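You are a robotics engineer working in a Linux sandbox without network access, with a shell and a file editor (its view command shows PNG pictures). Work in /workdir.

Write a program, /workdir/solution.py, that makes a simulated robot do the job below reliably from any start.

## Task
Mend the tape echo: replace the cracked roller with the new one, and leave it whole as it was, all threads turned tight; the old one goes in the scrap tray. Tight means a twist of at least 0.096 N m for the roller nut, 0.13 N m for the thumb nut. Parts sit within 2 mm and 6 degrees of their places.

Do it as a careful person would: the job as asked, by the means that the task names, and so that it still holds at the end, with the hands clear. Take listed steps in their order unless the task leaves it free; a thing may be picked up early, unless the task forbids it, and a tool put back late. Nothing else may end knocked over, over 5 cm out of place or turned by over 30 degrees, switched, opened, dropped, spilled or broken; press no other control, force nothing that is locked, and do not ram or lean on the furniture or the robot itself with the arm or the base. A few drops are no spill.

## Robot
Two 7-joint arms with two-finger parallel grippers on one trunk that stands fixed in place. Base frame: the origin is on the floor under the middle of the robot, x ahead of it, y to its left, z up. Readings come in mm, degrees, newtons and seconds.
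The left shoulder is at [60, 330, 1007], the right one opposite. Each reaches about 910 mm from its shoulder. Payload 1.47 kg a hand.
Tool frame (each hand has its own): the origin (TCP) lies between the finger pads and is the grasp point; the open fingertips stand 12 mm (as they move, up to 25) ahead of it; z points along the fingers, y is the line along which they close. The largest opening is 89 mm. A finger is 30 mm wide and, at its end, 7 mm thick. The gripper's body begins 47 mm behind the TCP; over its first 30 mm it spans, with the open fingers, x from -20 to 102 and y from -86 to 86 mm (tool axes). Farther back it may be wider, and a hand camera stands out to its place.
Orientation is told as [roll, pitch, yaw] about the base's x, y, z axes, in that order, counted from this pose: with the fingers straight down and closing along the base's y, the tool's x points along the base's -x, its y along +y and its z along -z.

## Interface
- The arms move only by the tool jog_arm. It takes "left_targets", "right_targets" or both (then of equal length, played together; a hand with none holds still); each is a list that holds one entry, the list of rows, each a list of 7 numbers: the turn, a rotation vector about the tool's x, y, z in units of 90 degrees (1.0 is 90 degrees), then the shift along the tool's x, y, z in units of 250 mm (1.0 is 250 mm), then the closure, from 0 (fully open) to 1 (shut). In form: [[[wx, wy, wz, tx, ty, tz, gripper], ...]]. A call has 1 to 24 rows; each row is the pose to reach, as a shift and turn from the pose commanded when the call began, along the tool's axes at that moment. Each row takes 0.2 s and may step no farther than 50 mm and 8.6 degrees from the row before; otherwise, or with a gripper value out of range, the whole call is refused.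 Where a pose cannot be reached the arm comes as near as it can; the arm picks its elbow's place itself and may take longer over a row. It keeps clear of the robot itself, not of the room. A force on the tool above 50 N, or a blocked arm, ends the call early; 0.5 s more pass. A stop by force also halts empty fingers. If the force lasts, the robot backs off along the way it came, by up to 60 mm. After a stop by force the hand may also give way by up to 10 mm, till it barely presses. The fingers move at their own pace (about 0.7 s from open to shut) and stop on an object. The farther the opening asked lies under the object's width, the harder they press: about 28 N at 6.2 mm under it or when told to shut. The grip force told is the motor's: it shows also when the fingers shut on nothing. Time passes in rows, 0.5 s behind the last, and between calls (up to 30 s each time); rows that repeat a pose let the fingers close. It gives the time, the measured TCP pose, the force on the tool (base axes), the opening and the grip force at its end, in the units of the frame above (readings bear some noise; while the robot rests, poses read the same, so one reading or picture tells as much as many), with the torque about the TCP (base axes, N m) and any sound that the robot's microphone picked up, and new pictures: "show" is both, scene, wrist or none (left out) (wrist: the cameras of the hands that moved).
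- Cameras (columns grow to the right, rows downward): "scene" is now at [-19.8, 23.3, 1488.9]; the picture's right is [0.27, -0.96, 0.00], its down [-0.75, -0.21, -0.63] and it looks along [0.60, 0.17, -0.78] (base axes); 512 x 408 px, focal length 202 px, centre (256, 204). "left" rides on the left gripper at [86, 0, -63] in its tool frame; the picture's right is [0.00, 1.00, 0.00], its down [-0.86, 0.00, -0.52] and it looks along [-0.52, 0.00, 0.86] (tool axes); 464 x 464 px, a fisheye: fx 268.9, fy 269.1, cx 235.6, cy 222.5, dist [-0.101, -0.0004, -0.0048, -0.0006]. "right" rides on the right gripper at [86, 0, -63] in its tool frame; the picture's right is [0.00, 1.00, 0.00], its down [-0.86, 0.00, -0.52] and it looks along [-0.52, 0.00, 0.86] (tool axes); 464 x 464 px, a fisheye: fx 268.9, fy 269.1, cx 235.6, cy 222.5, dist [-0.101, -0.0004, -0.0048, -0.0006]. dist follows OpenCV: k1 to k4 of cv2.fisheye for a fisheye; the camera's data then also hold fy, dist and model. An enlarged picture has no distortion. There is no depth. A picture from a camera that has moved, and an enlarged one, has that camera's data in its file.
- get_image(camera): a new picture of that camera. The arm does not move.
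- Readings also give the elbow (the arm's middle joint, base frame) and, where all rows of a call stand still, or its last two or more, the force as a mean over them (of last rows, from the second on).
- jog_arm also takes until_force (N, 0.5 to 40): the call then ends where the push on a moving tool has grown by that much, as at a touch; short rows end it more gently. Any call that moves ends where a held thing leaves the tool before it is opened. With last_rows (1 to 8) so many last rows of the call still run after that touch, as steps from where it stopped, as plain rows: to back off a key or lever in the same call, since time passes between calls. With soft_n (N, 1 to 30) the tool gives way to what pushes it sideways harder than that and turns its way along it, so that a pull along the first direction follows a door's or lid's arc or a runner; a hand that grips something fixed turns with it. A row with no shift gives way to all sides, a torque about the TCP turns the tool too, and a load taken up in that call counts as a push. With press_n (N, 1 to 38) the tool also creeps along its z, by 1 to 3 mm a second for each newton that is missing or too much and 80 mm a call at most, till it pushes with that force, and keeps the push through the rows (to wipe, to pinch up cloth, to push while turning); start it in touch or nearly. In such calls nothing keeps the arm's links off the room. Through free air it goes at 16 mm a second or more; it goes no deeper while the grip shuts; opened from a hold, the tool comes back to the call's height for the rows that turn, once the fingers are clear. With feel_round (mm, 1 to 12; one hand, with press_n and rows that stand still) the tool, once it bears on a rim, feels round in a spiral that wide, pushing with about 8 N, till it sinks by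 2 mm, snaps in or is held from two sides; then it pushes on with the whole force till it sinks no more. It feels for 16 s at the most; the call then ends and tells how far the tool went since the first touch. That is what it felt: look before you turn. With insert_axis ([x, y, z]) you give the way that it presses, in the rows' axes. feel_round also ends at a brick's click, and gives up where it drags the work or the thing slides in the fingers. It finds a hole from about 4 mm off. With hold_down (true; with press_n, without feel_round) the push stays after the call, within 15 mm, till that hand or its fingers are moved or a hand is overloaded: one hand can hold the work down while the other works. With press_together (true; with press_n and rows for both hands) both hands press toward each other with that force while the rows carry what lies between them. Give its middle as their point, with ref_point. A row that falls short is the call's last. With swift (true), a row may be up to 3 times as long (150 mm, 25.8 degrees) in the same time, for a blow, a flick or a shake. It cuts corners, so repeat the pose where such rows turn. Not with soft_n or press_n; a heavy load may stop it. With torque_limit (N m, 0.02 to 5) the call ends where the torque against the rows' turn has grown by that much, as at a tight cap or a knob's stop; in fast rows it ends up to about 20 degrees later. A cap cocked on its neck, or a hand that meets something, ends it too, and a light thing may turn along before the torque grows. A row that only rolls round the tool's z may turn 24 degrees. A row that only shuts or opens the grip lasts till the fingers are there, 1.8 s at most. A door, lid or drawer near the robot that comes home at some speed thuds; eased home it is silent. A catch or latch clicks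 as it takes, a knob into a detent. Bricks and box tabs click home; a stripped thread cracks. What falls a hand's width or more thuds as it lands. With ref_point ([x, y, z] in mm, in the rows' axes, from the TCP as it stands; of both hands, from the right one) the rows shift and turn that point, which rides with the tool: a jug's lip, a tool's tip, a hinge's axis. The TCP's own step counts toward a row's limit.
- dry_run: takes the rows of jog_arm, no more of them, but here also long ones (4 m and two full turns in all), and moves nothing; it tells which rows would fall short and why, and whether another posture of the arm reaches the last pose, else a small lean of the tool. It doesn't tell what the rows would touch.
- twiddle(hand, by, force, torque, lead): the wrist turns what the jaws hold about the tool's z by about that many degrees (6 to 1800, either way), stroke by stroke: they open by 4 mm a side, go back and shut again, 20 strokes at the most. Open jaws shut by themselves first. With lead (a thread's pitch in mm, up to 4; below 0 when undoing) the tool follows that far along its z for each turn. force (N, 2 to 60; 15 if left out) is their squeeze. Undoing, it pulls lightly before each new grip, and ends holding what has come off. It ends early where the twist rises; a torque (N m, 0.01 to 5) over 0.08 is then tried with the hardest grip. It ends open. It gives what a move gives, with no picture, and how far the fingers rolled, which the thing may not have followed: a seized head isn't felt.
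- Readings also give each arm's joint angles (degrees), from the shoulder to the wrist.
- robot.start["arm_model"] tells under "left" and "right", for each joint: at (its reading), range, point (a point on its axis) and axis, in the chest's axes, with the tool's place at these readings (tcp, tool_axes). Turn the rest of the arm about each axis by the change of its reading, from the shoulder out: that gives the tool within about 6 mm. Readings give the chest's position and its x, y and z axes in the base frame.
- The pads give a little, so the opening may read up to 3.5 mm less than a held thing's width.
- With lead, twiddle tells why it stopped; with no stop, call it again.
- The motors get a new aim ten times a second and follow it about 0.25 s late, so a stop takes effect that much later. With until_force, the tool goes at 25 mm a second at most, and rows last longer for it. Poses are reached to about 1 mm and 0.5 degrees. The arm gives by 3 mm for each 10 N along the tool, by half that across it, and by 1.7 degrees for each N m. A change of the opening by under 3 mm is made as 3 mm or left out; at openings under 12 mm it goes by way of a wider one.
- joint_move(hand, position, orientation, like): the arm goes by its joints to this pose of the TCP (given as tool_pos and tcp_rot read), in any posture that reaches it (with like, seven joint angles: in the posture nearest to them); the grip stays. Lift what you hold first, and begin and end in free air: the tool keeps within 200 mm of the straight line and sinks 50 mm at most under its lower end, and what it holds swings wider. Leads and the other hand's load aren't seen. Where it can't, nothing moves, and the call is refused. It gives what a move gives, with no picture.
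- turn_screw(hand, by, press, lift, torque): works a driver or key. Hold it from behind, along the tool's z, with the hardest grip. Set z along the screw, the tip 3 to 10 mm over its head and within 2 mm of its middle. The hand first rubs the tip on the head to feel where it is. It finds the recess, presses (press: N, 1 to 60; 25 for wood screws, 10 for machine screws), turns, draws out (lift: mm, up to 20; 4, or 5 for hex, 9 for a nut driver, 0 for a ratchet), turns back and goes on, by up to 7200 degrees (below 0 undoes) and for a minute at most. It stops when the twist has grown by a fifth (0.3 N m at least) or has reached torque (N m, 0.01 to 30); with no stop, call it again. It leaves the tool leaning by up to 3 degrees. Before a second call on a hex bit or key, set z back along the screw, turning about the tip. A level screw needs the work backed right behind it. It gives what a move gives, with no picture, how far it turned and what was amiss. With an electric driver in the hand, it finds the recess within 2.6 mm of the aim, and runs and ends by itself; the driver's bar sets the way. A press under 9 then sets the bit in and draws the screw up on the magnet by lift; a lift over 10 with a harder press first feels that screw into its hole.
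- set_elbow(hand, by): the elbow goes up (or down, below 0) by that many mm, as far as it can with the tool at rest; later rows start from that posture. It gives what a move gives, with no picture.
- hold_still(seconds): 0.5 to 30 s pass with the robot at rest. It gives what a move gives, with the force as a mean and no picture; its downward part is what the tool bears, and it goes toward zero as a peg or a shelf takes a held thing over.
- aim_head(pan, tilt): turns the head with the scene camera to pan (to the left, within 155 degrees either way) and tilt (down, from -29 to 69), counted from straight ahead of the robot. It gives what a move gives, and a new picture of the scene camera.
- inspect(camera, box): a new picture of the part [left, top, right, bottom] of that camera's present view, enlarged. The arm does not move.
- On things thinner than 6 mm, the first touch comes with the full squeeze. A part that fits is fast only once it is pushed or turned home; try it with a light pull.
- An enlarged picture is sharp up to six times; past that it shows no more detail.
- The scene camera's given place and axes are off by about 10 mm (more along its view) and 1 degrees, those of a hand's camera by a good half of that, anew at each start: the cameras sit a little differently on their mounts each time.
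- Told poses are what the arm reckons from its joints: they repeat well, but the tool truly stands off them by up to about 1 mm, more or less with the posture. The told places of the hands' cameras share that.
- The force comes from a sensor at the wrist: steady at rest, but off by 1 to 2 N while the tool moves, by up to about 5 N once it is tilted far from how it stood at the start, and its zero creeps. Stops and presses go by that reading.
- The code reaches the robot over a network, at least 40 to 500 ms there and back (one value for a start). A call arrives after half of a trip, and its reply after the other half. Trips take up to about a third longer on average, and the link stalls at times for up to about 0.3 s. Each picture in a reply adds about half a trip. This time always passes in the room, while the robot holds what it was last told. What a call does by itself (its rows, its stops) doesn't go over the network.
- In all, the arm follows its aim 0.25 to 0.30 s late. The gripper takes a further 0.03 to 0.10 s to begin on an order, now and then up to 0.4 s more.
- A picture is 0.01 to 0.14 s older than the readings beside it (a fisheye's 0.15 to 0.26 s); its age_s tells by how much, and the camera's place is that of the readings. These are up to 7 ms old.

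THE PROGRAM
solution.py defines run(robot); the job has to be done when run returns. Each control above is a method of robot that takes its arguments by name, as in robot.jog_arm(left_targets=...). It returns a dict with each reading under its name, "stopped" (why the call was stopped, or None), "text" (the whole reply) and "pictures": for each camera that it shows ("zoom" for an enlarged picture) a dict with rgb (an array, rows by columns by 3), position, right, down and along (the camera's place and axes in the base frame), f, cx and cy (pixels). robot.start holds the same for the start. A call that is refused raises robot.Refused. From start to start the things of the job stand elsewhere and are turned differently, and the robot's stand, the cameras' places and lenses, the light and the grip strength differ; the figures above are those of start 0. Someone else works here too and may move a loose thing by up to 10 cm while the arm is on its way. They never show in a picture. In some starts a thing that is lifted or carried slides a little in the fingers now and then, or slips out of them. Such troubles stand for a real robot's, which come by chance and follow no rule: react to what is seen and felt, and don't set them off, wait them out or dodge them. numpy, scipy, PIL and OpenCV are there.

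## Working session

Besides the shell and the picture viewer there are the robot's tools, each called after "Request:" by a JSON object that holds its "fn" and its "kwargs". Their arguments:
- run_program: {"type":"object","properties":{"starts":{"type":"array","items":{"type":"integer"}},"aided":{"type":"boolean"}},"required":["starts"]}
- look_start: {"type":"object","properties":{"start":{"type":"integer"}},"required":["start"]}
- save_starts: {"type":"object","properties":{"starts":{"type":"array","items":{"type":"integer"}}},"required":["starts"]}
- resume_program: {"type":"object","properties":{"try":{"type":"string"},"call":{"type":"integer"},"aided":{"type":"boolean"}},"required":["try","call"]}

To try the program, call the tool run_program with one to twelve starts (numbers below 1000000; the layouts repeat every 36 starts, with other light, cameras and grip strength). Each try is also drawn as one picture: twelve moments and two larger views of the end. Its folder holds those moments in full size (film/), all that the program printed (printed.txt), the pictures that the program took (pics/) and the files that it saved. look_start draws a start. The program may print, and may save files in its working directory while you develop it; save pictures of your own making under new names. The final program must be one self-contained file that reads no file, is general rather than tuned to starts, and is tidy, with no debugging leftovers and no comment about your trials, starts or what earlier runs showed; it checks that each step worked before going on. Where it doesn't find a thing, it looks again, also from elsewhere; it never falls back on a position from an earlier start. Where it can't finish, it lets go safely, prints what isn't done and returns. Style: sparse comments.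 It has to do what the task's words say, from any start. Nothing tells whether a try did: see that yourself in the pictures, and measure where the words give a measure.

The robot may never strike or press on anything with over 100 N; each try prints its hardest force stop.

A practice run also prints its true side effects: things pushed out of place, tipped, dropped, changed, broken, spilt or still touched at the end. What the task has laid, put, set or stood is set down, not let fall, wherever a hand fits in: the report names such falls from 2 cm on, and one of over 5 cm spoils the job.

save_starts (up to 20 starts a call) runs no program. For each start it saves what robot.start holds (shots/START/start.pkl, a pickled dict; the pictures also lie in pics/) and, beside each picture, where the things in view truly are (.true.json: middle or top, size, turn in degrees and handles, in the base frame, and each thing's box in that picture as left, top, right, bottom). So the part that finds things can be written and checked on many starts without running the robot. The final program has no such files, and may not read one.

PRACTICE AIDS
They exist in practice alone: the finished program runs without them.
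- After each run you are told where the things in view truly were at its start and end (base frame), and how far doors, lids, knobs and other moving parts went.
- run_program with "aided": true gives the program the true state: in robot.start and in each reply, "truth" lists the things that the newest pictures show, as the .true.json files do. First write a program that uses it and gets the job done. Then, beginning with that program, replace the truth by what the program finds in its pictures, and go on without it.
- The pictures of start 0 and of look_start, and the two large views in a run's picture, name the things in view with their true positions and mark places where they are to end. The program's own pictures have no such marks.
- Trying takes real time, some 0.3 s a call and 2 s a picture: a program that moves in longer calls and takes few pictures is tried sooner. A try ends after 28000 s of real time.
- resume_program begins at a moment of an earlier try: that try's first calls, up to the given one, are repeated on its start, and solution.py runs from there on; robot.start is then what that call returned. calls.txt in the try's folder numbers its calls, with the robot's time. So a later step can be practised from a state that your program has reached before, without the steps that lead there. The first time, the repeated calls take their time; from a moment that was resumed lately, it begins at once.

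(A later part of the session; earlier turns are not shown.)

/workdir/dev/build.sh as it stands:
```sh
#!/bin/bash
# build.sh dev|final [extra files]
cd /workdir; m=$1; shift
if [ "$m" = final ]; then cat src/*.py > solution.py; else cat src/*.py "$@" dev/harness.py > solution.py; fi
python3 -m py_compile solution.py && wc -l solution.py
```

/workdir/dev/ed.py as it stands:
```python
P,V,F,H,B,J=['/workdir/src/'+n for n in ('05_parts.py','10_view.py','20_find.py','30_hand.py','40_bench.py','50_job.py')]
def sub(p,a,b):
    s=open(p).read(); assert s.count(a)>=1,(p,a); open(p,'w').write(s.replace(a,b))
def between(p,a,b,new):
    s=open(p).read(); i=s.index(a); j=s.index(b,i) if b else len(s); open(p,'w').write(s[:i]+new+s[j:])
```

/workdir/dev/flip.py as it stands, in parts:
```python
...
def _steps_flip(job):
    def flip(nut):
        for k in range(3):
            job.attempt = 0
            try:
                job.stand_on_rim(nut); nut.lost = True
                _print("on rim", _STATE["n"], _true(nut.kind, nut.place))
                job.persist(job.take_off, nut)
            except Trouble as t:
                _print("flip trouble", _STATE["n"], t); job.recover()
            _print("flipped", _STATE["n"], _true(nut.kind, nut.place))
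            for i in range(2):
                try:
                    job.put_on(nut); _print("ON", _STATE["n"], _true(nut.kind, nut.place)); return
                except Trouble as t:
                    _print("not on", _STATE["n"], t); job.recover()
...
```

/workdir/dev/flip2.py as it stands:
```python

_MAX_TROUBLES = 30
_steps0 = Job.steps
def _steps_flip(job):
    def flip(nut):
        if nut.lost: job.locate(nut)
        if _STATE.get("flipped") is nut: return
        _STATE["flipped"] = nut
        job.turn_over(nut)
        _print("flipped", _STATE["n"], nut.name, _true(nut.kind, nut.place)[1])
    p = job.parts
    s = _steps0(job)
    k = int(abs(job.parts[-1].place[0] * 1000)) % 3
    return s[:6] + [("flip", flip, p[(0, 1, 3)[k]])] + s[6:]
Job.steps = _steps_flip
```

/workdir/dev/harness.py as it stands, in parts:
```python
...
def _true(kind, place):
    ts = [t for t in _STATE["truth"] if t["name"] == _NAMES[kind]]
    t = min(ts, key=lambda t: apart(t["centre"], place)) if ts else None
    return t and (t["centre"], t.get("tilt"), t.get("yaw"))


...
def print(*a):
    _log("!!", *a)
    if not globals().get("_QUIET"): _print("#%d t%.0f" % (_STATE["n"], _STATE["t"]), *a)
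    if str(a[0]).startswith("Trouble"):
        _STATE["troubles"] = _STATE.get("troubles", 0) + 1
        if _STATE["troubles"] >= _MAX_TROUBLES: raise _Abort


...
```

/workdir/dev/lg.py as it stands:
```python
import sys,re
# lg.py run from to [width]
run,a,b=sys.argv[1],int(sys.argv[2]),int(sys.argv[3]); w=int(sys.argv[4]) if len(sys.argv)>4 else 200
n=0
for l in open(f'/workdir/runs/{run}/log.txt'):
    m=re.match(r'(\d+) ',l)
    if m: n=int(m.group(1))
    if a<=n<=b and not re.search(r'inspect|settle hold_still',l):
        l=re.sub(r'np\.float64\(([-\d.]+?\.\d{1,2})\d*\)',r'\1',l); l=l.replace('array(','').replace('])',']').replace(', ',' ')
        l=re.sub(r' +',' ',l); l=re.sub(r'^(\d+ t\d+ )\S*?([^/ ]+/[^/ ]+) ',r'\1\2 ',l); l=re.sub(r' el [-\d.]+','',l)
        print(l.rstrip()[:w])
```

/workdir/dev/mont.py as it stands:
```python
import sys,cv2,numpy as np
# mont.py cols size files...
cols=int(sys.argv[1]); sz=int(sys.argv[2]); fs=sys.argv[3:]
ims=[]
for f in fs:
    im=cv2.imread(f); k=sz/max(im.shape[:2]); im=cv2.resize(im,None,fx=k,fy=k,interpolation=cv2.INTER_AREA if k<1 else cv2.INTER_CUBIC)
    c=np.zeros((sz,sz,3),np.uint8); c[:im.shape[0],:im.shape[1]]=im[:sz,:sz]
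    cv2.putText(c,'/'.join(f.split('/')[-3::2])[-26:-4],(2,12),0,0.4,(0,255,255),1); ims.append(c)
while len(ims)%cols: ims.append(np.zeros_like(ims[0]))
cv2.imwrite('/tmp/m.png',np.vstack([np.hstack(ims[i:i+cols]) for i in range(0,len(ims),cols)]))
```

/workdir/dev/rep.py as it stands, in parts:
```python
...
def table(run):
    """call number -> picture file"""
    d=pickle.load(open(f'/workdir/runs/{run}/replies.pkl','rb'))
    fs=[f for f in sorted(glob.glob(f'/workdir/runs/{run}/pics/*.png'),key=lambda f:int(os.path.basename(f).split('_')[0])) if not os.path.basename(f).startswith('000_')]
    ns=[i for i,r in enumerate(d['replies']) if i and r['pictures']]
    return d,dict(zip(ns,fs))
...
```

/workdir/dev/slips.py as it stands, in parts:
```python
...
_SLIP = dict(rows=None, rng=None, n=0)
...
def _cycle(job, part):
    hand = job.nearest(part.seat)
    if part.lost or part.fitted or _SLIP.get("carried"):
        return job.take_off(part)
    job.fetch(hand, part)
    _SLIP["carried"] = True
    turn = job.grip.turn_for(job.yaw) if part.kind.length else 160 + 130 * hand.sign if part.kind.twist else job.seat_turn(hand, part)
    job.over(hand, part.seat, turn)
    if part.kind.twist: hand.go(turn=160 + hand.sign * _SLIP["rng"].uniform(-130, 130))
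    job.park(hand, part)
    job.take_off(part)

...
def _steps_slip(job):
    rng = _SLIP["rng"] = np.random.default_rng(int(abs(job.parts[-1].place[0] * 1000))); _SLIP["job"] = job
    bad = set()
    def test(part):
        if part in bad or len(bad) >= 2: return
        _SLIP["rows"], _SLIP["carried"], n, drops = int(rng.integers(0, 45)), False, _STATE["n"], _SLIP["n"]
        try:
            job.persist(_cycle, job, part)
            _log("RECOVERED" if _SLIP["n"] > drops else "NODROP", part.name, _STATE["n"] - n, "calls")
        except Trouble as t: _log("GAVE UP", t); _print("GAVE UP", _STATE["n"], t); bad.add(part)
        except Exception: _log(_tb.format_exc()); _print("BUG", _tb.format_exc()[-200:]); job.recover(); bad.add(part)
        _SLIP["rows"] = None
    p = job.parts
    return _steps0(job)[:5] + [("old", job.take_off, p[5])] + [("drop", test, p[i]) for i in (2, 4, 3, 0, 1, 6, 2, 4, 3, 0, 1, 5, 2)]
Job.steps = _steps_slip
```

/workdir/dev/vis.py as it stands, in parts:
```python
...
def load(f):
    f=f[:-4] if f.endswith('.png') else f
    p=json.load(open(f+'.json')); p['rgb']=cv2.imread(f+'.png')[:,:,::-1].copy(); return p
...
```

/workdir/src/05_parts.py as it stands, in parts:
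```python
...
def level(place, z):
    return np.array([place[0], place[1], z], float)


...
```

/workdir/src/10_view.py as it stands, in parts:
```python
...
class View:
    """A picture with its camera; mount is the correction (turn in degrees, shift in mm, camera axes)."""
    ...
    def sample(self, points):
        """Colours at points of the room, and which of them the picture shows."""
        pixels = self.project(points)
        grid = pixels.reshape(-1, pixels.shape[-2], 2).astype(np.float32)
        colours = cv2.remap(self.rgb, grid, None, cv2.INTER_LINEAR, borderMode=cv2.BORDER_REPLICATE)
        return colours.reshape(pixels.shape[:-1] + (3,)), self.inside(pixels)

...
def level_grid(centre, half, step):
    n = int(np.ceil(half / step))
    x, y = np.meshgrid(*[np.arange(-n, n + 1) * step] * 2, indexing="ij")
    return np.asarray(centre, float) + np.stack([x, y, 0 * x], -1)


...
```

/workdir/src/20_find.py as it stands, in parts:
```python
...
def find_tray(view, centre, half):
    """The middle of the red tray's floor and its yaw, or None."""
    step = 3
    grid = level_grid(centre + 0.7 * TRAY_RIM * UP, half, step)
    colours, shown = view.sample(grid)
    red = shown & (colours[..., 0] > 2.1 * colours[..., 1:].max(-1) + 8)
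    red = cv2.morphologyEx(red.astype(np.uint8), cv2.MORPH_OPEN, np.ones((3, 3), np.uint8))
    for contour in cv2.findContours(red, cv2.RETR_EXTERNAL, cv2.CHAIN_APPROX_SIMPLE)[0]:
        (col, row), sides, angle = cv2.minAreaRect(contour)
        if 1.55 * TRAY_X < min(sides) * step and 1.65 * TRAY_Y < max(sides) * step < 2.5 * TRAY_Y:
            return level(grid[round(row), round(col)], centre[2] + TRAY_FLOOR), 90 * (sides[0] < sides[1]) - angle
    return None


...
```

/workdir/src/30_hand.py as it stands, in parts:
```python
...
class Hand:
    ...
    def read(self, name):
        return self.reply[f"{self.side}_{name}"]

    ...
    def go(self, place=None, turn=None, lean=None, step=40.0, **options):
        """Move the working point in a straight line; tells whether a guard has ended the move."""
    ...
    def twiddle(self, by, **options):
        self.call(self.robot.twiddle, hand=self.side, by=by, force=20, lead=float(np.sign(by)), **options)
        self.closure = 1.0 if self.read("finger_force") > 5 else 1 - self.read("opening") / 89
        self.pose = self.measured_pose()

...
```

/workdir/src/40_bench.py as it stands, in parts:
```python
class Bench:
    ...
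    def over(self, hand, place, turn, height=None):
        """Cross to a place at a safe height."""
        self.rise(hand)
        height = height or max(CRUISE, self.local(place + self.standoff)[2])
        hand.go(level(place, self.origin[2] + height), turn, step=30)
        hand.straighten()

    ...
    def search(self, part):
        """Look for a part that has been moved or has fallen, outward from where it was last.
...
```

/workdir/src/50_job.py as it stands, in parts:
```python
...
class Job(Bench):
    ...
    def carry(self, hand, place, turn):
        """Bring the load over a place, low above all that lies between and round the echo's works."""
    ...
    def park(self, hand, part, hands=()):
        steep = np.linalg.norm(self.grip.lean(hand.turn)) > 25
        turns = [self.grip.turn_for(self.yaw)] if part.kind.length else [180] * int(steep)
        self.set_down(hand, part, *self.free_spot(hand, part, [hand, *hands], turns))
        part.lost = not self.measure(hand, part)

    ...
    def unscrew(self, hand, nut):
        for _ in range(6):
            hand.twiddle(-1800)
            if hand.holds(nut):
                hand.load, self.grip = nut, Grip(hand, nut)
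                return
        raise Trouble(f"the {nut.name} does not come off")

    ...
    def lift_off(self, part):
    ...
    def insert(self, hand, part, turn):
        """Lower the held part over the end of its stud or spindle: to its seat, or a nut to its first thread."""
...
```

View /tmp/m.png

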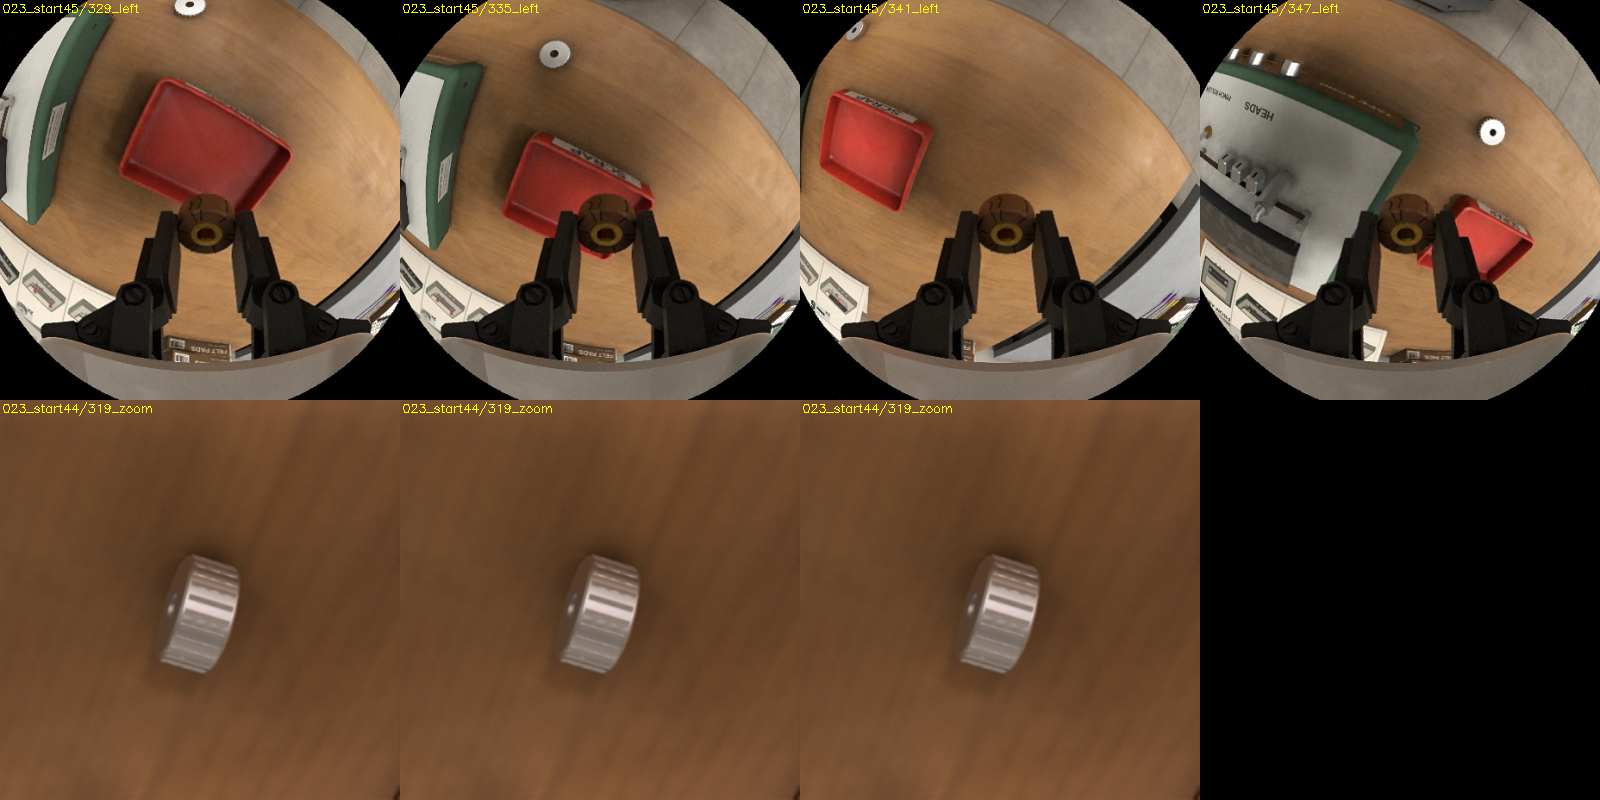

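```bash
cd /workdir; cat dev/off.py dev/rep.py; ls runs/023_start45/pics | sed -n 1,8p; cat runs/023_start45/pics/329_left.json | head -c 700
```

```text
import sys,glob,pickle,numpy as np,cv2
sys.path.insert(0,'/workdir/dev')
from vis import load
import rep
src=''.join(open(f).read() for f in sorted(glob.glob('/workdir/src/*.py')))
exec(src)
np.set_printoptions(precision=2,suppress=True,linewidth=200)
KINDS={"thumb nut":THUMB_NUT,"roller nut":ROLLER_NUT,"spacer collar":COLLAR,"cracked roller":OLD_ROLLER,"new roller":NEW_ROLLER,"head cover":COVER}
def sights(run,f=None,name=None,n=None):
    d,t=rep.table(run)
    for s in d['sights']:
        if (f and s['f']!=f) or (name and s['name']!=name) or (n and s['n'] not in n): continue
        k=max(c for c in t if c<=s['n'])
        v=View(load(t[k])); v.axes,v.origin=s['axes'],s['origin']
        yield s,v,KINDS[s['name']]
import pickle,glob,os,sys,json,cv2,numpy as np
sys.path.insert(0,'/workdir/dev')
from vis import load
def table(run):
    """call number -> picture file"""
    d=pickle.load(open(f'/workdir/runs/{run}/replies.pkl','rb'))
    fs=[f for f in sorted(glob.glob(f'/workdir/runs/{run}/pics/*.png'),key=lambda f:int(os.path.basename(f).split('_')[0])) if not os.path.basename(f).startswith('000_')]
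    ns=[i for i,r in enumerate(d['replies']) if i and r['pictures']]
    return d,dict(zip(ns,fs))
if __name__=='__main__':
    # rep.py cols size run:call ...
    fs=[]
    for a in sys.argv[3:]:
        run,ns=a.split(':'); t=table(run)[1]; fs+=[t[max(c for c in t if c<=int(n))] for n in ns.split(",")]
    os.system(f'python3 /workdir/dev/mont.py {sys.argv[1]} {sys.argv[2]} '+' '.join(fs))
000_left.json
000_left.png
000_right.json
000_right.png
000_scene.json
000_scene.png
006_right.json
006_right.png
{"position": [582.9, 218.7, 930.1], "right": [-0.4968, 0.8679, -0.0003], "down": [0.7445, 0.4263, 0.5137], "along": [0.446, 0.255, -0.858], "f": 268.9, "cx": 235.6, "cy": 222.5, "fy": 269.1, "dist": [-0.101, -0.0004, -0.0048, -0.0006], "model": "fisheye", "age_s": 0.201}
```

```bash
cd /workdir; cat > dev/tray.py <<'EOF'
import sys,re,glob,os
sys.path.insert(0,'/workdir/dev')
from off import *
def cases(runs):
    for run in runs:
        try: d,t=rep.table(run)
        except Exception: continue
        tr=[x for r in d['replies'] for x in r.get('truth',[]) if x['name']=='scrap tray']
        if not tr: continue
        c=np.array(tr[0]['centre'],float)
        for l in open(f'/workdir/runs/{run}/log.txt'):
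            m=re.match(r'(\d+) \S*(spot_tray|map_table)/survey/snap',l)
            if m and int(m.group(1)) in t:
                yield run,int(m.group(1)),m.group(2),View(load(t[int(m.group(1))])),c
if __name__=='__main__':
    runs=[os.path.basename(r) for r in sorted(glob.glob('/workdir/runs/02[03]_start*'))]
    ims=[]
    for run,n,what,v,c in cases(runs):
        if what!='spot_tray': continue
        grid=level_grid(level(c,740+17),100,1.0); col,sh=v.sample(grid)
        ratio=col[...,0]/(col[...,1:].max(-1)+4)
        gb=(col[...,1]+4)/(col[...,2]+4)
        x,y=(grid-c)[...,0],(grid-c)[...,1]
        floor=(abs(x+10)<20)&(abs(y)<40); table=(abs(x+75)<15)&(abs(y)<60)
        r=find_tray(v,level(c,740),300)
        if run.endswith('45') and n>310: continue
        print(run,n,None if r is None else np.round(r[0]-c)[:2],'floor',np.percentile(ratio[floor],[10,50]),np.median(gb[floor]).round(2),'table',np.percentile(ratio[table],[50,90]),np.median(gb[table]).round(2))
EOF
python3 dev/tray.py
```

```text
020_start43 272 [6. 6.] floor [2.6  2.77] 1.3 table [1.42 1.44] 1.55
020_start45 304 [ -9. -15.] floor [1.98 2.46] 1.16 table [1.29 1.32] 1.38
020_start47 241 [6. 6.] floor [2.34 2.53] 1.25 table [1.31 1.33] 1.48
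020_start48 274 [-3. -6.] floor [2.14 2.47] 1.2 table [1.3  1.32] 1.45
020_start50 242 [3. 0.] floor [2.2  2.44] 1.19 table [1.28 1.3 ] 1.42
020_start51 263 [12.  0.] floor [2.33 2.54] 1.19 table [1.33 1.36] 1.41
020_start52 251 [3. 0.] floor [2.19 2.44] 1.18 table [1.28 1.29] 1.4
020_start53 269 None floor [2.26 2.6 ] 1.19 table [1.31 1.33] 1.41
020_start55 269 [ 3. -6.] floor [2.18 2.48] 1.18 table [1.27 1.28] 1.4
020_start72 281 [ 6. -3.] floor [2.09 2.43] 1.15 table [1.26 1.28] 1.37
020_start73 270 [-6.  3.] floor [2.15 2.38] 1.13 table [1.25 1.27] 1.35
020_start74 273 [-3. -6.] floor [2.   2.47] 1.18 table [1.3  1.32] 1.4
023_start36 233 [6. 0.] floor [2.24 2.51] 1.2 table [1.3  1.32] 1.43
023_start37 254 [0. 6.] floor [2.43 2.62] 1.24 table [1.3  1.33] 1.47
023_start39 253 None floor [2.12 2.62] 1.26 table [1.32 1.35] 1.46
023_start39 256 [-6. -3.] floor [2.11 2.6 ] 1.25 table [1.33 1.35] 1.45
023_start39 259 [-12.  -6.] floor [1.33 2.19] 1.37 table [1.37 1.4 ] 1.67
023_start39 262 None floor [2.14 2.65] 1.27 table [1.33 1.35] 1.46
023_start39 265 [-12.   0.] floor [2.71 2.86] 1.26 table [1.39 1.41] 1.63
023_start39 268 None floor [2.13 2.65] 1.27 table [1.33 1.35] 1.46
023_start40 231 [3. 0.] floor [2.29 2.63] 1.22 table [1.31 1.34] 1.44
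023_start42 267 [6. 6.] floor [2.44 2.65] 1.24 table [1.32 1.34] 1.44
023_start43 251 [6. 6.] floor [2.64 2.84] 1.32 table [1.42 1.44] 1.55
023_start44 230 [-6. -3.] floor [2.17 2.67] 1.15 table [1.36 1.38] 1.36
023_start45 287 None floor [2.09 2.52] 1.17 table [1.29 1.32] 1.38
023_start45 290 None floor [2.12 2.54] 1.18 table [1.29 1.32] 1.39
023_start45 293 [-9. -6.] floor [1.34 2.27] 1.28 table [1.33 1.36] 1.53
023_start45 296 None floor [2.07 2.53] 1.18 table [1.29 1.32] 1.38
023_start45 299 [-9. -9.] floor [2.6  2.74] 1.19 table [1.35 1.37] 1.54
023_start45 302 None floor [2.1  2.52] 1.18 table [1.29 1.32] 1.38
023_start45 305 [-12.  -3.] floor [0.97 2.45] 1.17 table [1.3  1.32] 1.42
023_start45 308 None floor [2.08 2.5 ] 1.17 table [1.29 1.32] 1.38
023_start46 255 [3. 0.] floor [2.44 2.7 ] 1.21 table [1.34 1.36] 1.43
023_start48 256 None floor [2.21 2.66] 1.24 table [1.31 1.32] 1.47
023_start49 238 [9. 0.] floor [2.31 2.53] 1.27 table [1.31 1.33] 1.48
023_start50 225 None floor [2.25 2.5 ] 1.21 table [1.24 1.28] 1.36
023_start50 228 None floor [2.24 2.5 ] 1.21 table [1.24 1.28] 1.36
023_start50 231 [0. 0.] floor [1.49 2.73] 1.28 table [1.3  1.34] 1.49
023_start50 234 [3. 0.] floor [2.25 2.51] 1.22 table [1.25 1.29] 1.37
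```

```bash
cd /workdir; cat > /tmp/t.py <<'EOF'
import sys
sys.path.insert(0,'/workdir/dev')
from tray import *
want={('020_start53',269),('023_start39',253),('023_start45',287),('023_start48',256),('023_start50',225),('020_start45',304),('023_start39',265),('023_start45',293)}
ims=[]
for run,n,what,v,c in cases(sorted({w[0] for w in want})):
    if (run,n) not in want: continue
    grid=level_grid(level(c,740+17),130,1.5); col,sh=v.sample(grid)
    a=col.astype(np.uint8)
    m1=(sh&(col[...,0]>2.1*col[...,1:].max(-1)+8)).astype(np.uint8)*255
    m2=(sh&(col[...,0]-col[...,1]>2.5*(col[...,1]-col[...,2])+0.2*col[...,0]+8)).astype(np.uint8)*255
    ims.append(np.vstack([a,np.dstack([m1]*3),np.dstack([m2]*3)]))
cv2.imwrite('/tmp/m.png',np.hstack(ims)[...,::-1])
EOF
python3 /tmp/t.py
```

```text
(no output)
```

View /tmp/m.png

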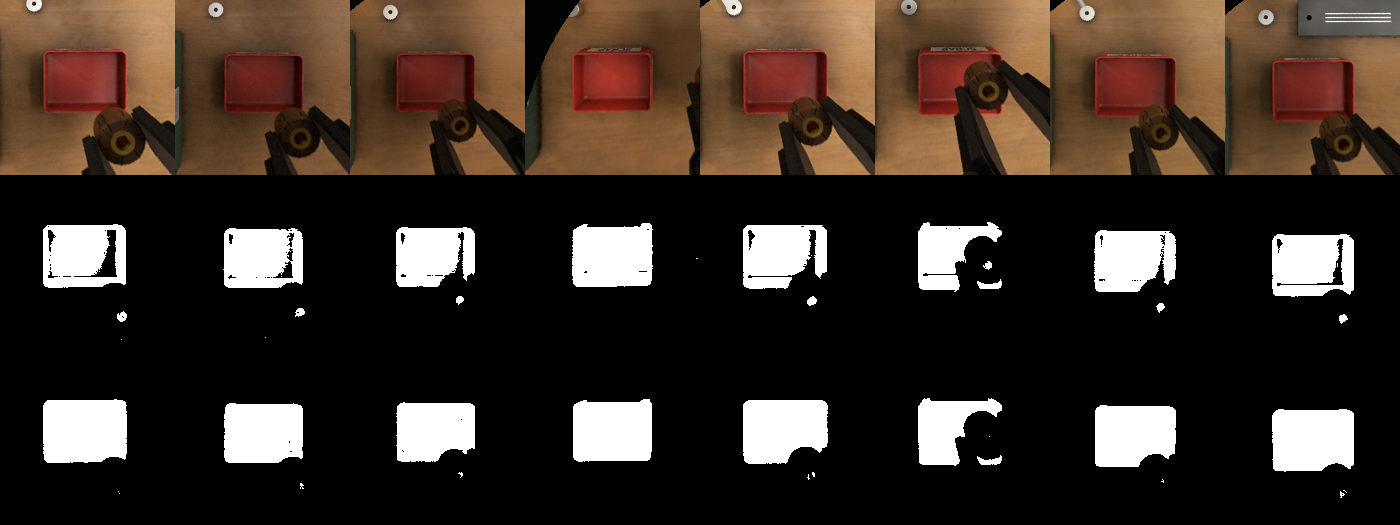

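```bash
cd /workdir; cat > /tmp/e.py <<'EOF'
exec(open('/workdir/dev/ed.py').read())
sub(F, '''    red = shown & (colours[..., 0] > 2.1 * colours[..., 1:].max(-1) + 8)
    red = cv2.morphologyEx(red.astype(np.uint8), cv2.MORPH_OPEN, np.ones((3, 3), np.uint8))
    for contour in cv2.findContours(red, cv2.RETR_EXTERNAL, cv2.CHAIN_APPROX_SIMPLE)[0]:''',
'''    red, green, blue = np.moveaxis(colours, -1, 0)
    mask = shown & (red - green > 2.5 * np.abs(green - blue) + 0.2 * red + 8)
    mask = cv2.morphologyEx(mask.astype(np.uint8), cv2.MORPH_OPEN, np.ones((3, 3), np.uint8))
    for contour in cv2.findContours(mask, cv2.RETR_EXTERNAL, cv2.CHAIN_APPROX_SIMPLE)[0]:''')
EOF
python3 /tmp/e.py; cat > /tmp/t.py <<'EOF'
import sys
sys.path.insert(0,'/workdir/dev')
from tray import *
runs=[os.path.basename(r) for r in sorted(glob.glob('/workdir/runs/01[5-9]_start*')+glob.glob('/workdir/runs/02*_start*'))]
res={}
for run,n,what,v,c in cases(runs):
    left=v.origin[1]>c[1]-280
    r=find_tray(v,level(c,740) if what=='spot_tray' else level(c-[15,280,0],740),300 if what=='spot_tray' else 520)
    res.setdefault((what,bool(left)),[]).append((run,n,None if r is None else (*np.round(r[0]-c)[:2],round((r[1]+90)%180-90))))
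for k,v in res.items():
    e=np.array([x[2] for x in v if x[2]])
    print(k,len(v),'none',sum(x[2] is None for x in v),'max',np.abs(e).max(0) if len(e) else '', 'mean',e.mean(0) if len(e) else '')
    if k[1]: print([x for x in v if x[2] is None or max(map(abs,x[2]))>12][:12])
EOF
python3 /tmp/t.py
```

```text
('map_table', False) 72 none 72 max  mean 
('map_table', True) 72 none 0 max [12.  8.  0.] mean [ 0.46 -0.12  0.  ]
[]
('spot_tray', True) 64 none 0 max [12.  9.  2.] mean [-4.92 -3.   -0.03]
[]
```

```bash
cd /workdir; python3 dev/lg.py 023_start44 328 362 170 | grep -v "rise/go\|fingers" ; echo ------; python3 dev/lg.py 023_start45 40 75 170 | grep -v "rise/go" | head -30; echo -----; python3 dev/lg.py 023_start45 596 612 170
```

```text
328 t1064 hover/go l {'until_force': 12} p [574.8 54.5 802.1] [0.1 0.0 0.2] F [-0.4 -0.5 0.3] Mz 0.0 op 26.0 0.1 j7 -146.5
 sight spacer collar [575.19 55.06 739.99] -> ([-0.08 -0.06 0. ] 0.06) scores [0.88 -2.0 -2.0] swell 0.01 share 0.61 | true ([576.0 55.0 744.0] 0 90.0)
331 t1067 close_on/go l {'until_force': 12} p [574.8 54.8 778.0] [0.1 0.0 0.2] F [-0.7 -0.6 0.5] Mz -0.01 op 26.0 0.2 j7 -146.0
332 t1068 close_on/go l {'until_force': 8} p [575.1 54.7 767.0] [0.1 0.0 0.2] F [-0.6 -0.5 0.3] Mz -0.01 op 26.0 0.1 j7 -145.8
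 sight spacer collar [575.11 55. 739.99] -> ([-0.18 -0.51 0. ] 0.06) scores [0.37 -2.0 -2.0] swell 0.03 share 0.49 | true ([576.0 55.0 744.0] 0 90.0)
 find_lie spacer collar [574.92 54.48 739.99] -> [ 0. -0. -0. -0. 0. -0.] scores [0.04] swell 0.03 share 0.49 | true ([576.0 55.0 744.0] 0 90.0)
 == note_grip ['spacer collar'] None ([ 0.18 -0.16 27.11],)
336 t1072 pick/go l p [574.6 54.7 781.8] [0.1 0.0 0.2] F [-0.6 -0.6 -0.2] Mz -0.02 op 16.5 27.9 j7 -145.9
337 t1076 insert/carry l p [631.6 55.1 842.0] [0.0 -0.1 90.3] F [-0.5 -0.2 0.2] Mz -0.01 op 16.5 27.4 j7 -66.5
338 t1079 insert/carry l p [689.5 54.8 876.1] [0.0 -0.2 -179.8] F [-0.6 -0.2 0.0] Mz -0.02 op 16.5 27.2 j7 17.1
 find_lie spacer collar [574.92 54.48 739.99] -> [ 0. 0.01 -0.08 0. 0. -0. ] scores [-0.03] swell 0.02 share 0.47 | true ([690.0 55.0 853.0] 0 -90.0)
 == check [] None ([ 0.18 -0.16 27.11] [-0.1 -0. 0. ])
340 t1081 insert/go l {'until_force': 4} p [689.4 54.9 860.2] [0.1 -0.2 -179.9] F [-0.5 -0.3 0.0] Mz -0.01 op 16.5 27.8 j7 16.8
342 t1086 insert/go l {'until_force': 4} p [689.7 55.0 840.9] [0.0 -0.2 -180.0] F [-0.5 -0.2 0.7] Mz -0.01 op 16.5 27.9 j7 16.6
 > stopped in row 14 (left hand): touch
344 t1088 release/go l p [689.2 54.5 876.8] [0.0 0.2 -180.0] F [-0.9 -0.3 -0.1] Mz -0.01 op 26.0 0.0 j7 17.2
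 find_rise spacer collar [689.55 54.83 813.99] -> None scores [0.03] swell -0.25 share 0.19 | true ([690.0 55.0 818.0] 0 -90.0)
!! Trouble: the spacer collar is not on its seat.
349 t1093 over/go l p [689.4 54.8 893.1] [0.0 0.1 -180.0] F [-0.3 -0.8 0.4] Mz -0.01 op 70.3 0.0 j7 17.5
 find_rise spacer collar [689.55 54.83 813.99] -> -0.35 scores [0.01] swell 0.05 share 0.47 | true ([690.0 55.0 818.0] 0 -90.0)
 == search ['spacer collar'] None
353 t1098 over/go l p [689.5 54.4 893.2] [-0.1 0.2 155.1] F [-0.5 -0.3 0.0] Mz -0.01 op 26.0 0.0 j7 -6.0
 sight spacer collar [689.55 54.83 813.64] -> ([ 0.05 -0.33 0. ] 0.06) scores [0.69 0.19 0.15] swell 0.06 share 0.48 | true ([690.0 55.0 818.0] 0 -90.0)
356 t1101 over/go l p [689.0 53.4 893.4] [0.0 -0.1 -179.9] F [-0.5 -0.3 0.0] Mz -0.02 op 26.0 0.1 j7 18.0
357 t1102 hover/go l {'until_force': 12} p [689.9 54.0 881.7] [0.0 -0.1 -180.0] F [-0.5 -0.4 0.2] Mz -0.01 op 26.0 0.1 j7 17.7
 sight spacer collar [689.6 54.5 813.64] -> ([-0.08 0.15 0. ] 0.06) scores [0.53 -2.0 -2.0] swell 0.04 share 0.48 | true ([690.0 55.0 818.0] 0 -90.0)
360 t1106 close_on/go l {'until_force': 12} p [689.1 54.5 851.9] [0.0 -0.1 -180.0] F [-0.7 -0.2 0.0] Mz 0.0 op 26.0 0.0 j7 17.3
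361 t1107 close_on/go l {'until_force': 8} p [688.9 54.7 841.0] [0.0 -0.1 -180.0] F [-0.8 0.1 0.1] Mz -0.01 op 26.0 0.1 j7 17.2
------
40 t84 rest/go r p [520.2 -330.0 1007.1] [0.3 0.0 -39.9] F [0.0 0.2 -0.2] Mz 0.0 op 70.5 0.1 j7 -139.7
41 t87 over/go l p [612.6 55.3 931.6] [-0.1 0.0 30.0] F [-0.2 0.4 0.4] Mz 0.0 op 88.7 0.0 j7 -120.3
 sight thumb nut [624.61 48.58 848.06] -> ([ 0.02 -0.09 0. ] -0.0) scores [0.94 -2.0 -2.0] swell -0.11 share 0.94 | true ([640.0 55.0 845.0] 0 -90.0)
44 t91 calibrate/fingers l p [612.1 55.6 931.5] [-0.2 0.0 30.0] F [0.1 0.1 0.6] Mz 0.0 op 7.6 0.0 j7 -120.4
45 t92 calibrate/go l p [624.0 48.1 914.6] [-0.1 0.1 30.0] F [0.0 0.2 0.2] Mz 0.0 op 7.6 0.1 j7 -120.0
46 t97 calibrate/go l {'until_force': 2.5} p [624.2 48.3 885.0] [-0.1 0.1 30.0] F [0.2 0.3 0.3] Mz 0.0 op 7.6 0.0 j7 -119.8
47 t100 calibrate/go l {'until_force': 2.5} p [624.7 48.2 875.6] [-0.1 0.0 30.0] F [0.1 0.4 1.0] Mz 0.0 op 7.6 0.4 j7 -119.7
 > stopped in row 8 (left hand): touch
48 t101 calibrate/go l p [624.2 48.6 891.6] [-0.2 0.0 30.0] F [0.2 0.5 0.1] Mz 0.0 op 7.6 0.0 j7 -119.8
49 t103 calibrate/fingers l p [624.5 48.3 891.9] [0.1 -0.2 30.0] F [0.1 0.5 0.4] Mz 0.0 op 69.5 0.1 j7 -119.5
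50 t104 calibrate/go l p [624.5 48.3 891.9] [0.1 -0.2 30.0] F [0.1 0.4 0.5] Mz 0.0 op 69.5 0.1 j7 -119.5
 sight thumb nut [624.55 47.65 847.82] -> ([0.03 0.04 0. ] -0.0) scores [0.94 -2.0 -2.0] swell -0.17 share 0.96 | true ([640.0 55.0 845.0] 0 -90.0)
53 t108 calibrate/go l p [564.0 13.1 905.5] [0.1 -0.3 30.0] F [-0.1 0.4 0.8] Mz 0.01 op 69.5 0.1 j7 -113.6
 sight thumb nut [627.2 49.96 842.01] -> ([0.69 0.12 0. ] 0.0) scores [0.91 -2.0 -2.0] swell -0.01 share 0.92 | true ([640.0 55.0 845.0] 0 -90.0)
56 t112 calibrate/go l p [671.9 6.2 924.8] [0.2 -0.2 29.9] F [0.4 0.6 0.1] Mz 0.0 op 69.5 0.1 j7 -119.1
 sight thumb nut [628.71 49.06 842.6 ] -> ([0.13 0.39 0. ] 0.0) scores [0.92 -2.0 -2.0] swell 0.02 share 0.97 | true ([640.0 55.0 845.0] 0 -90.0)
59 t116 calibrate/go l p [611.3 109.7 925.1] [-0.2 0.2 29.9] F [-0.1 0.2 -0.2] Mz 0.01 op 69.5 0.0 j7 -124.9
 sight thumb nut [623.07 51.14 850.88] -> ([0.22 0.06 0. ] -0.0) scores [0.93 -2.0 -2.0] swell -0.18 share 0.86 | true ([640.0 55.0 845.0] 0 -90.0)
62 t122 calibrate/go l p [624.8 48.3 891.8] [0.0 0.0 119.8] F [0.5 0.6 0.5] Mz 0.0 op 69.5 0.1 j7 -35.0
 sight thumb nut [644.49 44.49 841.59] -> ([0.01 0.2 0. ] 0.0) scores [0.91 -2.0 -2.0] swell 0.03 share 0.92 | true ([640.0 55.0 845.0] 0 -90.0)
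65 t127 calibrate/go l p [624.4 48.2 891.5] [0.0 0.0 -149.7] F [0.1 0.4 0.5] Mz 0.01 op 69.5 0.1 j7 50.2
 sight thumb nut [653.41 62.3 847.78] -> ([-0.24 -0.1 0. ] 0.0) scores [0.76 -2.0 -2.0] swell -0.14 share 0.82 | true ([640.0 55.0 845.0] 0 -90.0)
68 t131 calibrate/go l p [564.0 13.3 906.8] [0.1 0.0 -149.8] F [0.3 0.4 0.4] Mz 0.0 op 69.5 0.0 j7 56.6
 sight thumb nut [650.25 60.67 842.04] -> ([-0.04 0.02 0. ] 0.0) scores [0.99 -2.0 -2.0] swell 0.06 share 0.98 | true ([640.0 55.0 845.0] 0 -90.0)
71 t135 calibrate/go l p [625.3 48.3 945.4] [0.1 0.0 -150.2] F [0.1 0.6 0.3] Mz -0.01 op 69.5 0.0 j7 50.5
 sight thumb nut [654.14 62.54 852.67] -> ([0.01 0.01 0. ] 0.0) scores [0.91 -2.0 -2.0] swell -0.18 share 0.96 | true ([640.0 55.0 845.0] 0 -90.0)
!! Trouble: the fingers may have touched down beside a thumb nut.
74 t141 over/go l p [618.5 52.1 938.2] [-0.1 0.1 115.9] F [0.1 0.5 0.4] Mz 0.0 op 69.5 0.1 j7 -38.8
75 t144 over/go l p [612.9 56.3 931.6] [-0.1 0.1 29.7] F [-0.1 0.4 0.0] Mz 0.0 op 69.5 0.1 j7 -120.3
-----
596 t1555 release/go r p [639.6 -44.2 876.5] [-0.2 -0.2 -179.8] F [0.5 -0.7 0.9] Mz 0.01 op 26.0 0.1 j7 25.3
 find_rise spacer collar [639.74 -44.03 814.04] -> -0.36 scores [0.07] swell 0.07 share 0.45 | true ([640.0 -45.0 818.0] 0 -90.0)
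 == put_on ['spacer collar'] None
599 t1558 rise/go r p [639.8 -43.8 892.8] [-0.1 0.1 -179.8] F [0.5 -0.8 0.7] Mz 0.01 op 26.0 0.2 j7 25.5
600 t1560 approach/fingers r p [640.1 -43.9 893.4] [-0.1 0.1 -179.8] F [0.6 -0.8 1.0] Mz 0.01 op 30.0 0.1 j7 25.5
601 t1563 over/go r p [545.5 -223.9 893.4] [-0.2 0.0 99.9] F [0.8 -0.8 0.9] Mz 0.01 op 30.0 0.0 j7 89.7
 sight roller nut [ 546.06 -223.47 740.04] -> ([-0.12 -0.05 0. ] 0.07) scores [0.98 0.45 0.21] swell 0.01 share 0.97 | true ([545.0 -225.0 745.0] 0 -8.0)
604 t1570 hover/go r {'until_force': 12} p [546.0 -223.9 802.3] [-0.1 0.0 100.0] F [0.5 -1.0 1.2] Mz 0.02 op 30.0 0.0 j7 86.6
 sight roller nut [ 545.94 -223.52 740.04] -> ([ 0.25 -0.04 0. ] 0.07) scores [0.99 -2.0 -2.0] swell 0.04 share 0.99 | true ([545.0 -225.0 745.0] 0 -8.0)
607 t1574 close_on/go r {'until_force': 12} p [546.0 -223.3 779.8] [-0.1 0.0 100.0] F [0.7 -0.9 1.0] Mz 0.02 op 30.0 0.0 j7 85.7
608 t1576 close_on/go r {'until_force': 8} p [545.8 -223.4 767.7] [-0.1 0.1 99.9] F [0.6 -0.9 1.1] Mz 0.02 op 30.0 0.1 j7 85.2
609 t1577 close_on/fingers r p [545.7 -223.4 767.7] [-0.1 0.1 100.0] F [0.7 -1.0 1.1] Mz 0.02 op 0.0 22.3 j7 85.2
610 t1579 close_on/fingers r p [545.7 -223.4 767.7] [-0.1 0.1 100.0] F [0.8 -0.9 1.1] Mz 0.02 op 30.0 0.1 j7 85.2
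!! Trouble: the fingers have missed the roller nut.
611 t1581 rise/go r p [546.1 -223.3 893.0] [-0.1 0.1 100.0] F [0.7 -0.9 0.7] Mz 0.01 op 30.0 0.0 j7 89.7
612 t1583 peer/fingers r p [546.4 -223.2 893.0] [-0.1 0.1 100.0] F [0.5 -0.9 0.9] Mz 0.01 op 88.7 0.1 j7 89.7
```

```bash
cd /workdir; cat > /tmp/t.py <<'EOF'
import re,glob,numpy as np
rows=[]
for f in sorted(glob.glob('/workdir/runs/02[023]_start*/log.txt')):
    L=open(f).read().split('\n')
    for i,l in enumerate(L):
        if 'start_thread/go' in l and "until_force" in l and 'insert' not in l:
            prev=[x for x in L[max(0,i-30):i] if 'press_n' in x and 'insert' not in x][-1]
            z=float(re.search(r' p \[[^,]+, [^,]+, ([^\]]+)\]',prev).group(1)); op=float(re.search(r' op (\S+)',prev).group(1))
            z2=float(re.search(r' p \[[^,]+, [^,]+, ([^\]]+)\]',l).group(1))
            tip=847 if op>22 else 829.2
            after=L[i:i+45]
            caught='touch' in L[i+1]
            tw=[]
            for x in L[i+1:]:
                if 'start_thread' in x and 'press_n' in x or '== put_on' in x or 'Trouble' in x: break
                m=re.search(r'fingers rolled: (\S+)',x)
                if m: tw.append(float(m.group(1)))
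            rows.append((caught,round(z-27.2-tip,1),round(z2-z,1),op>22,sum(tw),len(tw),f.split('/')[3]))
for c in (True,False):
  for th in (True,False):
    r=[x for x in rows if x[0]==c and x[3]==th]
    print('caught' if c else 'not','thumb' if th else 'roller',len(r),sorted(x[1] for x in r))
    if c: print('  rolled',sorted(x[4] for x in r)); print('  calls',sorted(x[5] for x in r))
EOF
python3 /tmp/t.py
```

```text
caught thumb 41 [-3.6, -3.4, -3.3, -3.2, -3.2, -3.2, -3.2, -3.2, -3.2, -3.2, -3.1, -3.0, -2.9, -2.9, -2.9, -2.9, -2.9, -2.9, -2.8, -2.8, -2.8, -2.7, -2.7, -2.7, -2.7, -2.7, -2.6, -2.6, -2.6, -2.6, -2.6, -2.5, -2.5, -2.5, -2.5, -2.4, -2.4, -2.2, -2.2, -2.0, -2.0]
  rolled [1870.0, 1870.0, 1875.0, 1887.0, 1889.0, 1889.0, 1890.0, 1895.0, 1896.0, 1896.0, 1896.0, 1897.0, 1897.0, 1898.0, 1898.0, 1898.0, 1899.0, 1899.0, 1899.0, 1900.0, 1900.0, 1900.0, 1901.0, 1903.0, 1909.0, 1910.0, 1916.0, 1917.0, 1918.0, 1919.0, 1920.0, 1920.0, 1920.0, 1921.0, 1921.0, 1922.0, 1924.0, 1925.0, 1927.0, 1930.0, 1946.0]
  calls [2, 2, 2, 2, 2, 2, 2, 2, 2, 2, 2, 2, 2, 2, 2, 2, 2, 2, 2, 2, 2, 2, 2, 2, 2, 2, 2, 2, 2, 2, 2, 2, 2, 2, 2, 2, 2, 2, 2, 2, 3]
caught roller 24 [-7.8, -2.6, -2.5, -2.2, -2.1, -2.1, -2.1, -1.8, -1.7, -1.6, -1.6, -1.6, -1.6, -1.6, -1.5, -1.5, -1.5, -1.3, -1.2, -1.2, -0.9, -0.8, 0.1, 0.2]
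  rolled [1872.0, 1873.0, 1874.0, 1874.0, 1875.0, 1875.0, 1875.0, 1875.0, 1885.0, 1889.0, 1889.0, 1890.0, 1890.0, 1896.0, 1896.0, 1896.0, 1896.0, 1897.0, 1898.0, 1898.0, 1899.0, 1899.0, 1900.0, 6450.0]
  calls [2, 2, 2, 2, 2, 2, 2, 2, 2, 2, 2, 2, 2, 2, 2, 2, 2, 2, 2, 2, 2, 2, 2, 6]
not thumb 22 [-9.4, -9.0, -8.9, -8.9, -8.9, -8.8, -8.7, -8.7, -8.7, -8.6, -8.6, -8.6, -8.6, -8.6, -8.6, -8.5, -8.3, -8.3, -8.3, -8.1, -8.1, -7.8]
not roller 10 [-8.5, -8.2, -8.1, -7.9, -7.9, -7.8, -7.7, -7.6, -7.6, -7.4]
```

```bash
cd /workdir; cat > /tmp/e.py <<'EOF'
exec(open('/workdir/dev/ed.py').read())
sub(J, '''        for _ in range(6):
            hand.twiddle(1800, torque=nut.kind.twist)
            if "twist" in (hand.reply["stopped"] or ""):
                hand.go(hand.place + self.standoff, step=20)
                return
''', '''        for _ in range(4):
            hand.twiddle(1800, torque=nut.kind.twist)
            if "twist" in (hand.reply["stopped"] or ""):
                hand.go(hand.place + self.standoff, step=20)
                return
        nut.misses += 1
        self.park(self.lift_off(nut), nut)
''')
sub('/workdir/dev/flip2.py', "_true(nut.kind, nut.place)[1])", "_true(nut.kind, nut.place))")
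S='/workdir/dev/slips.py'
sub(S, "job.over(hand, part.seat, turn)", "job.carry(hand, part.seat, turn)")
sub(S, "    if part.kind.twist: hand.go(turn=160 + hand.sign * _SLIP[\"rng\"].uniform(-130, 130))\n", "")
between(S, "    return _steps0(job)[:5]", "Job.steps", '''    s = _steps0(job); d = lambda *ix: [("drop", test, p[i]) for i in ix]
    return s[:2] + d(0, 1, 0) + s[2:3] + d(2, 2, 2) + s[3:4] + d(3, 3) + s[4:5] + d(4, 4) + [("old", job.take_off, p[5])] + d(6, 5)
''')
sub(S, "rng.integers(0, 45)", "rng.integers(0, 38)")
EOF
python3 /tmp/e.py; dev/build.sh dev dev/slips.py
```

```text
1640 solution.py
```

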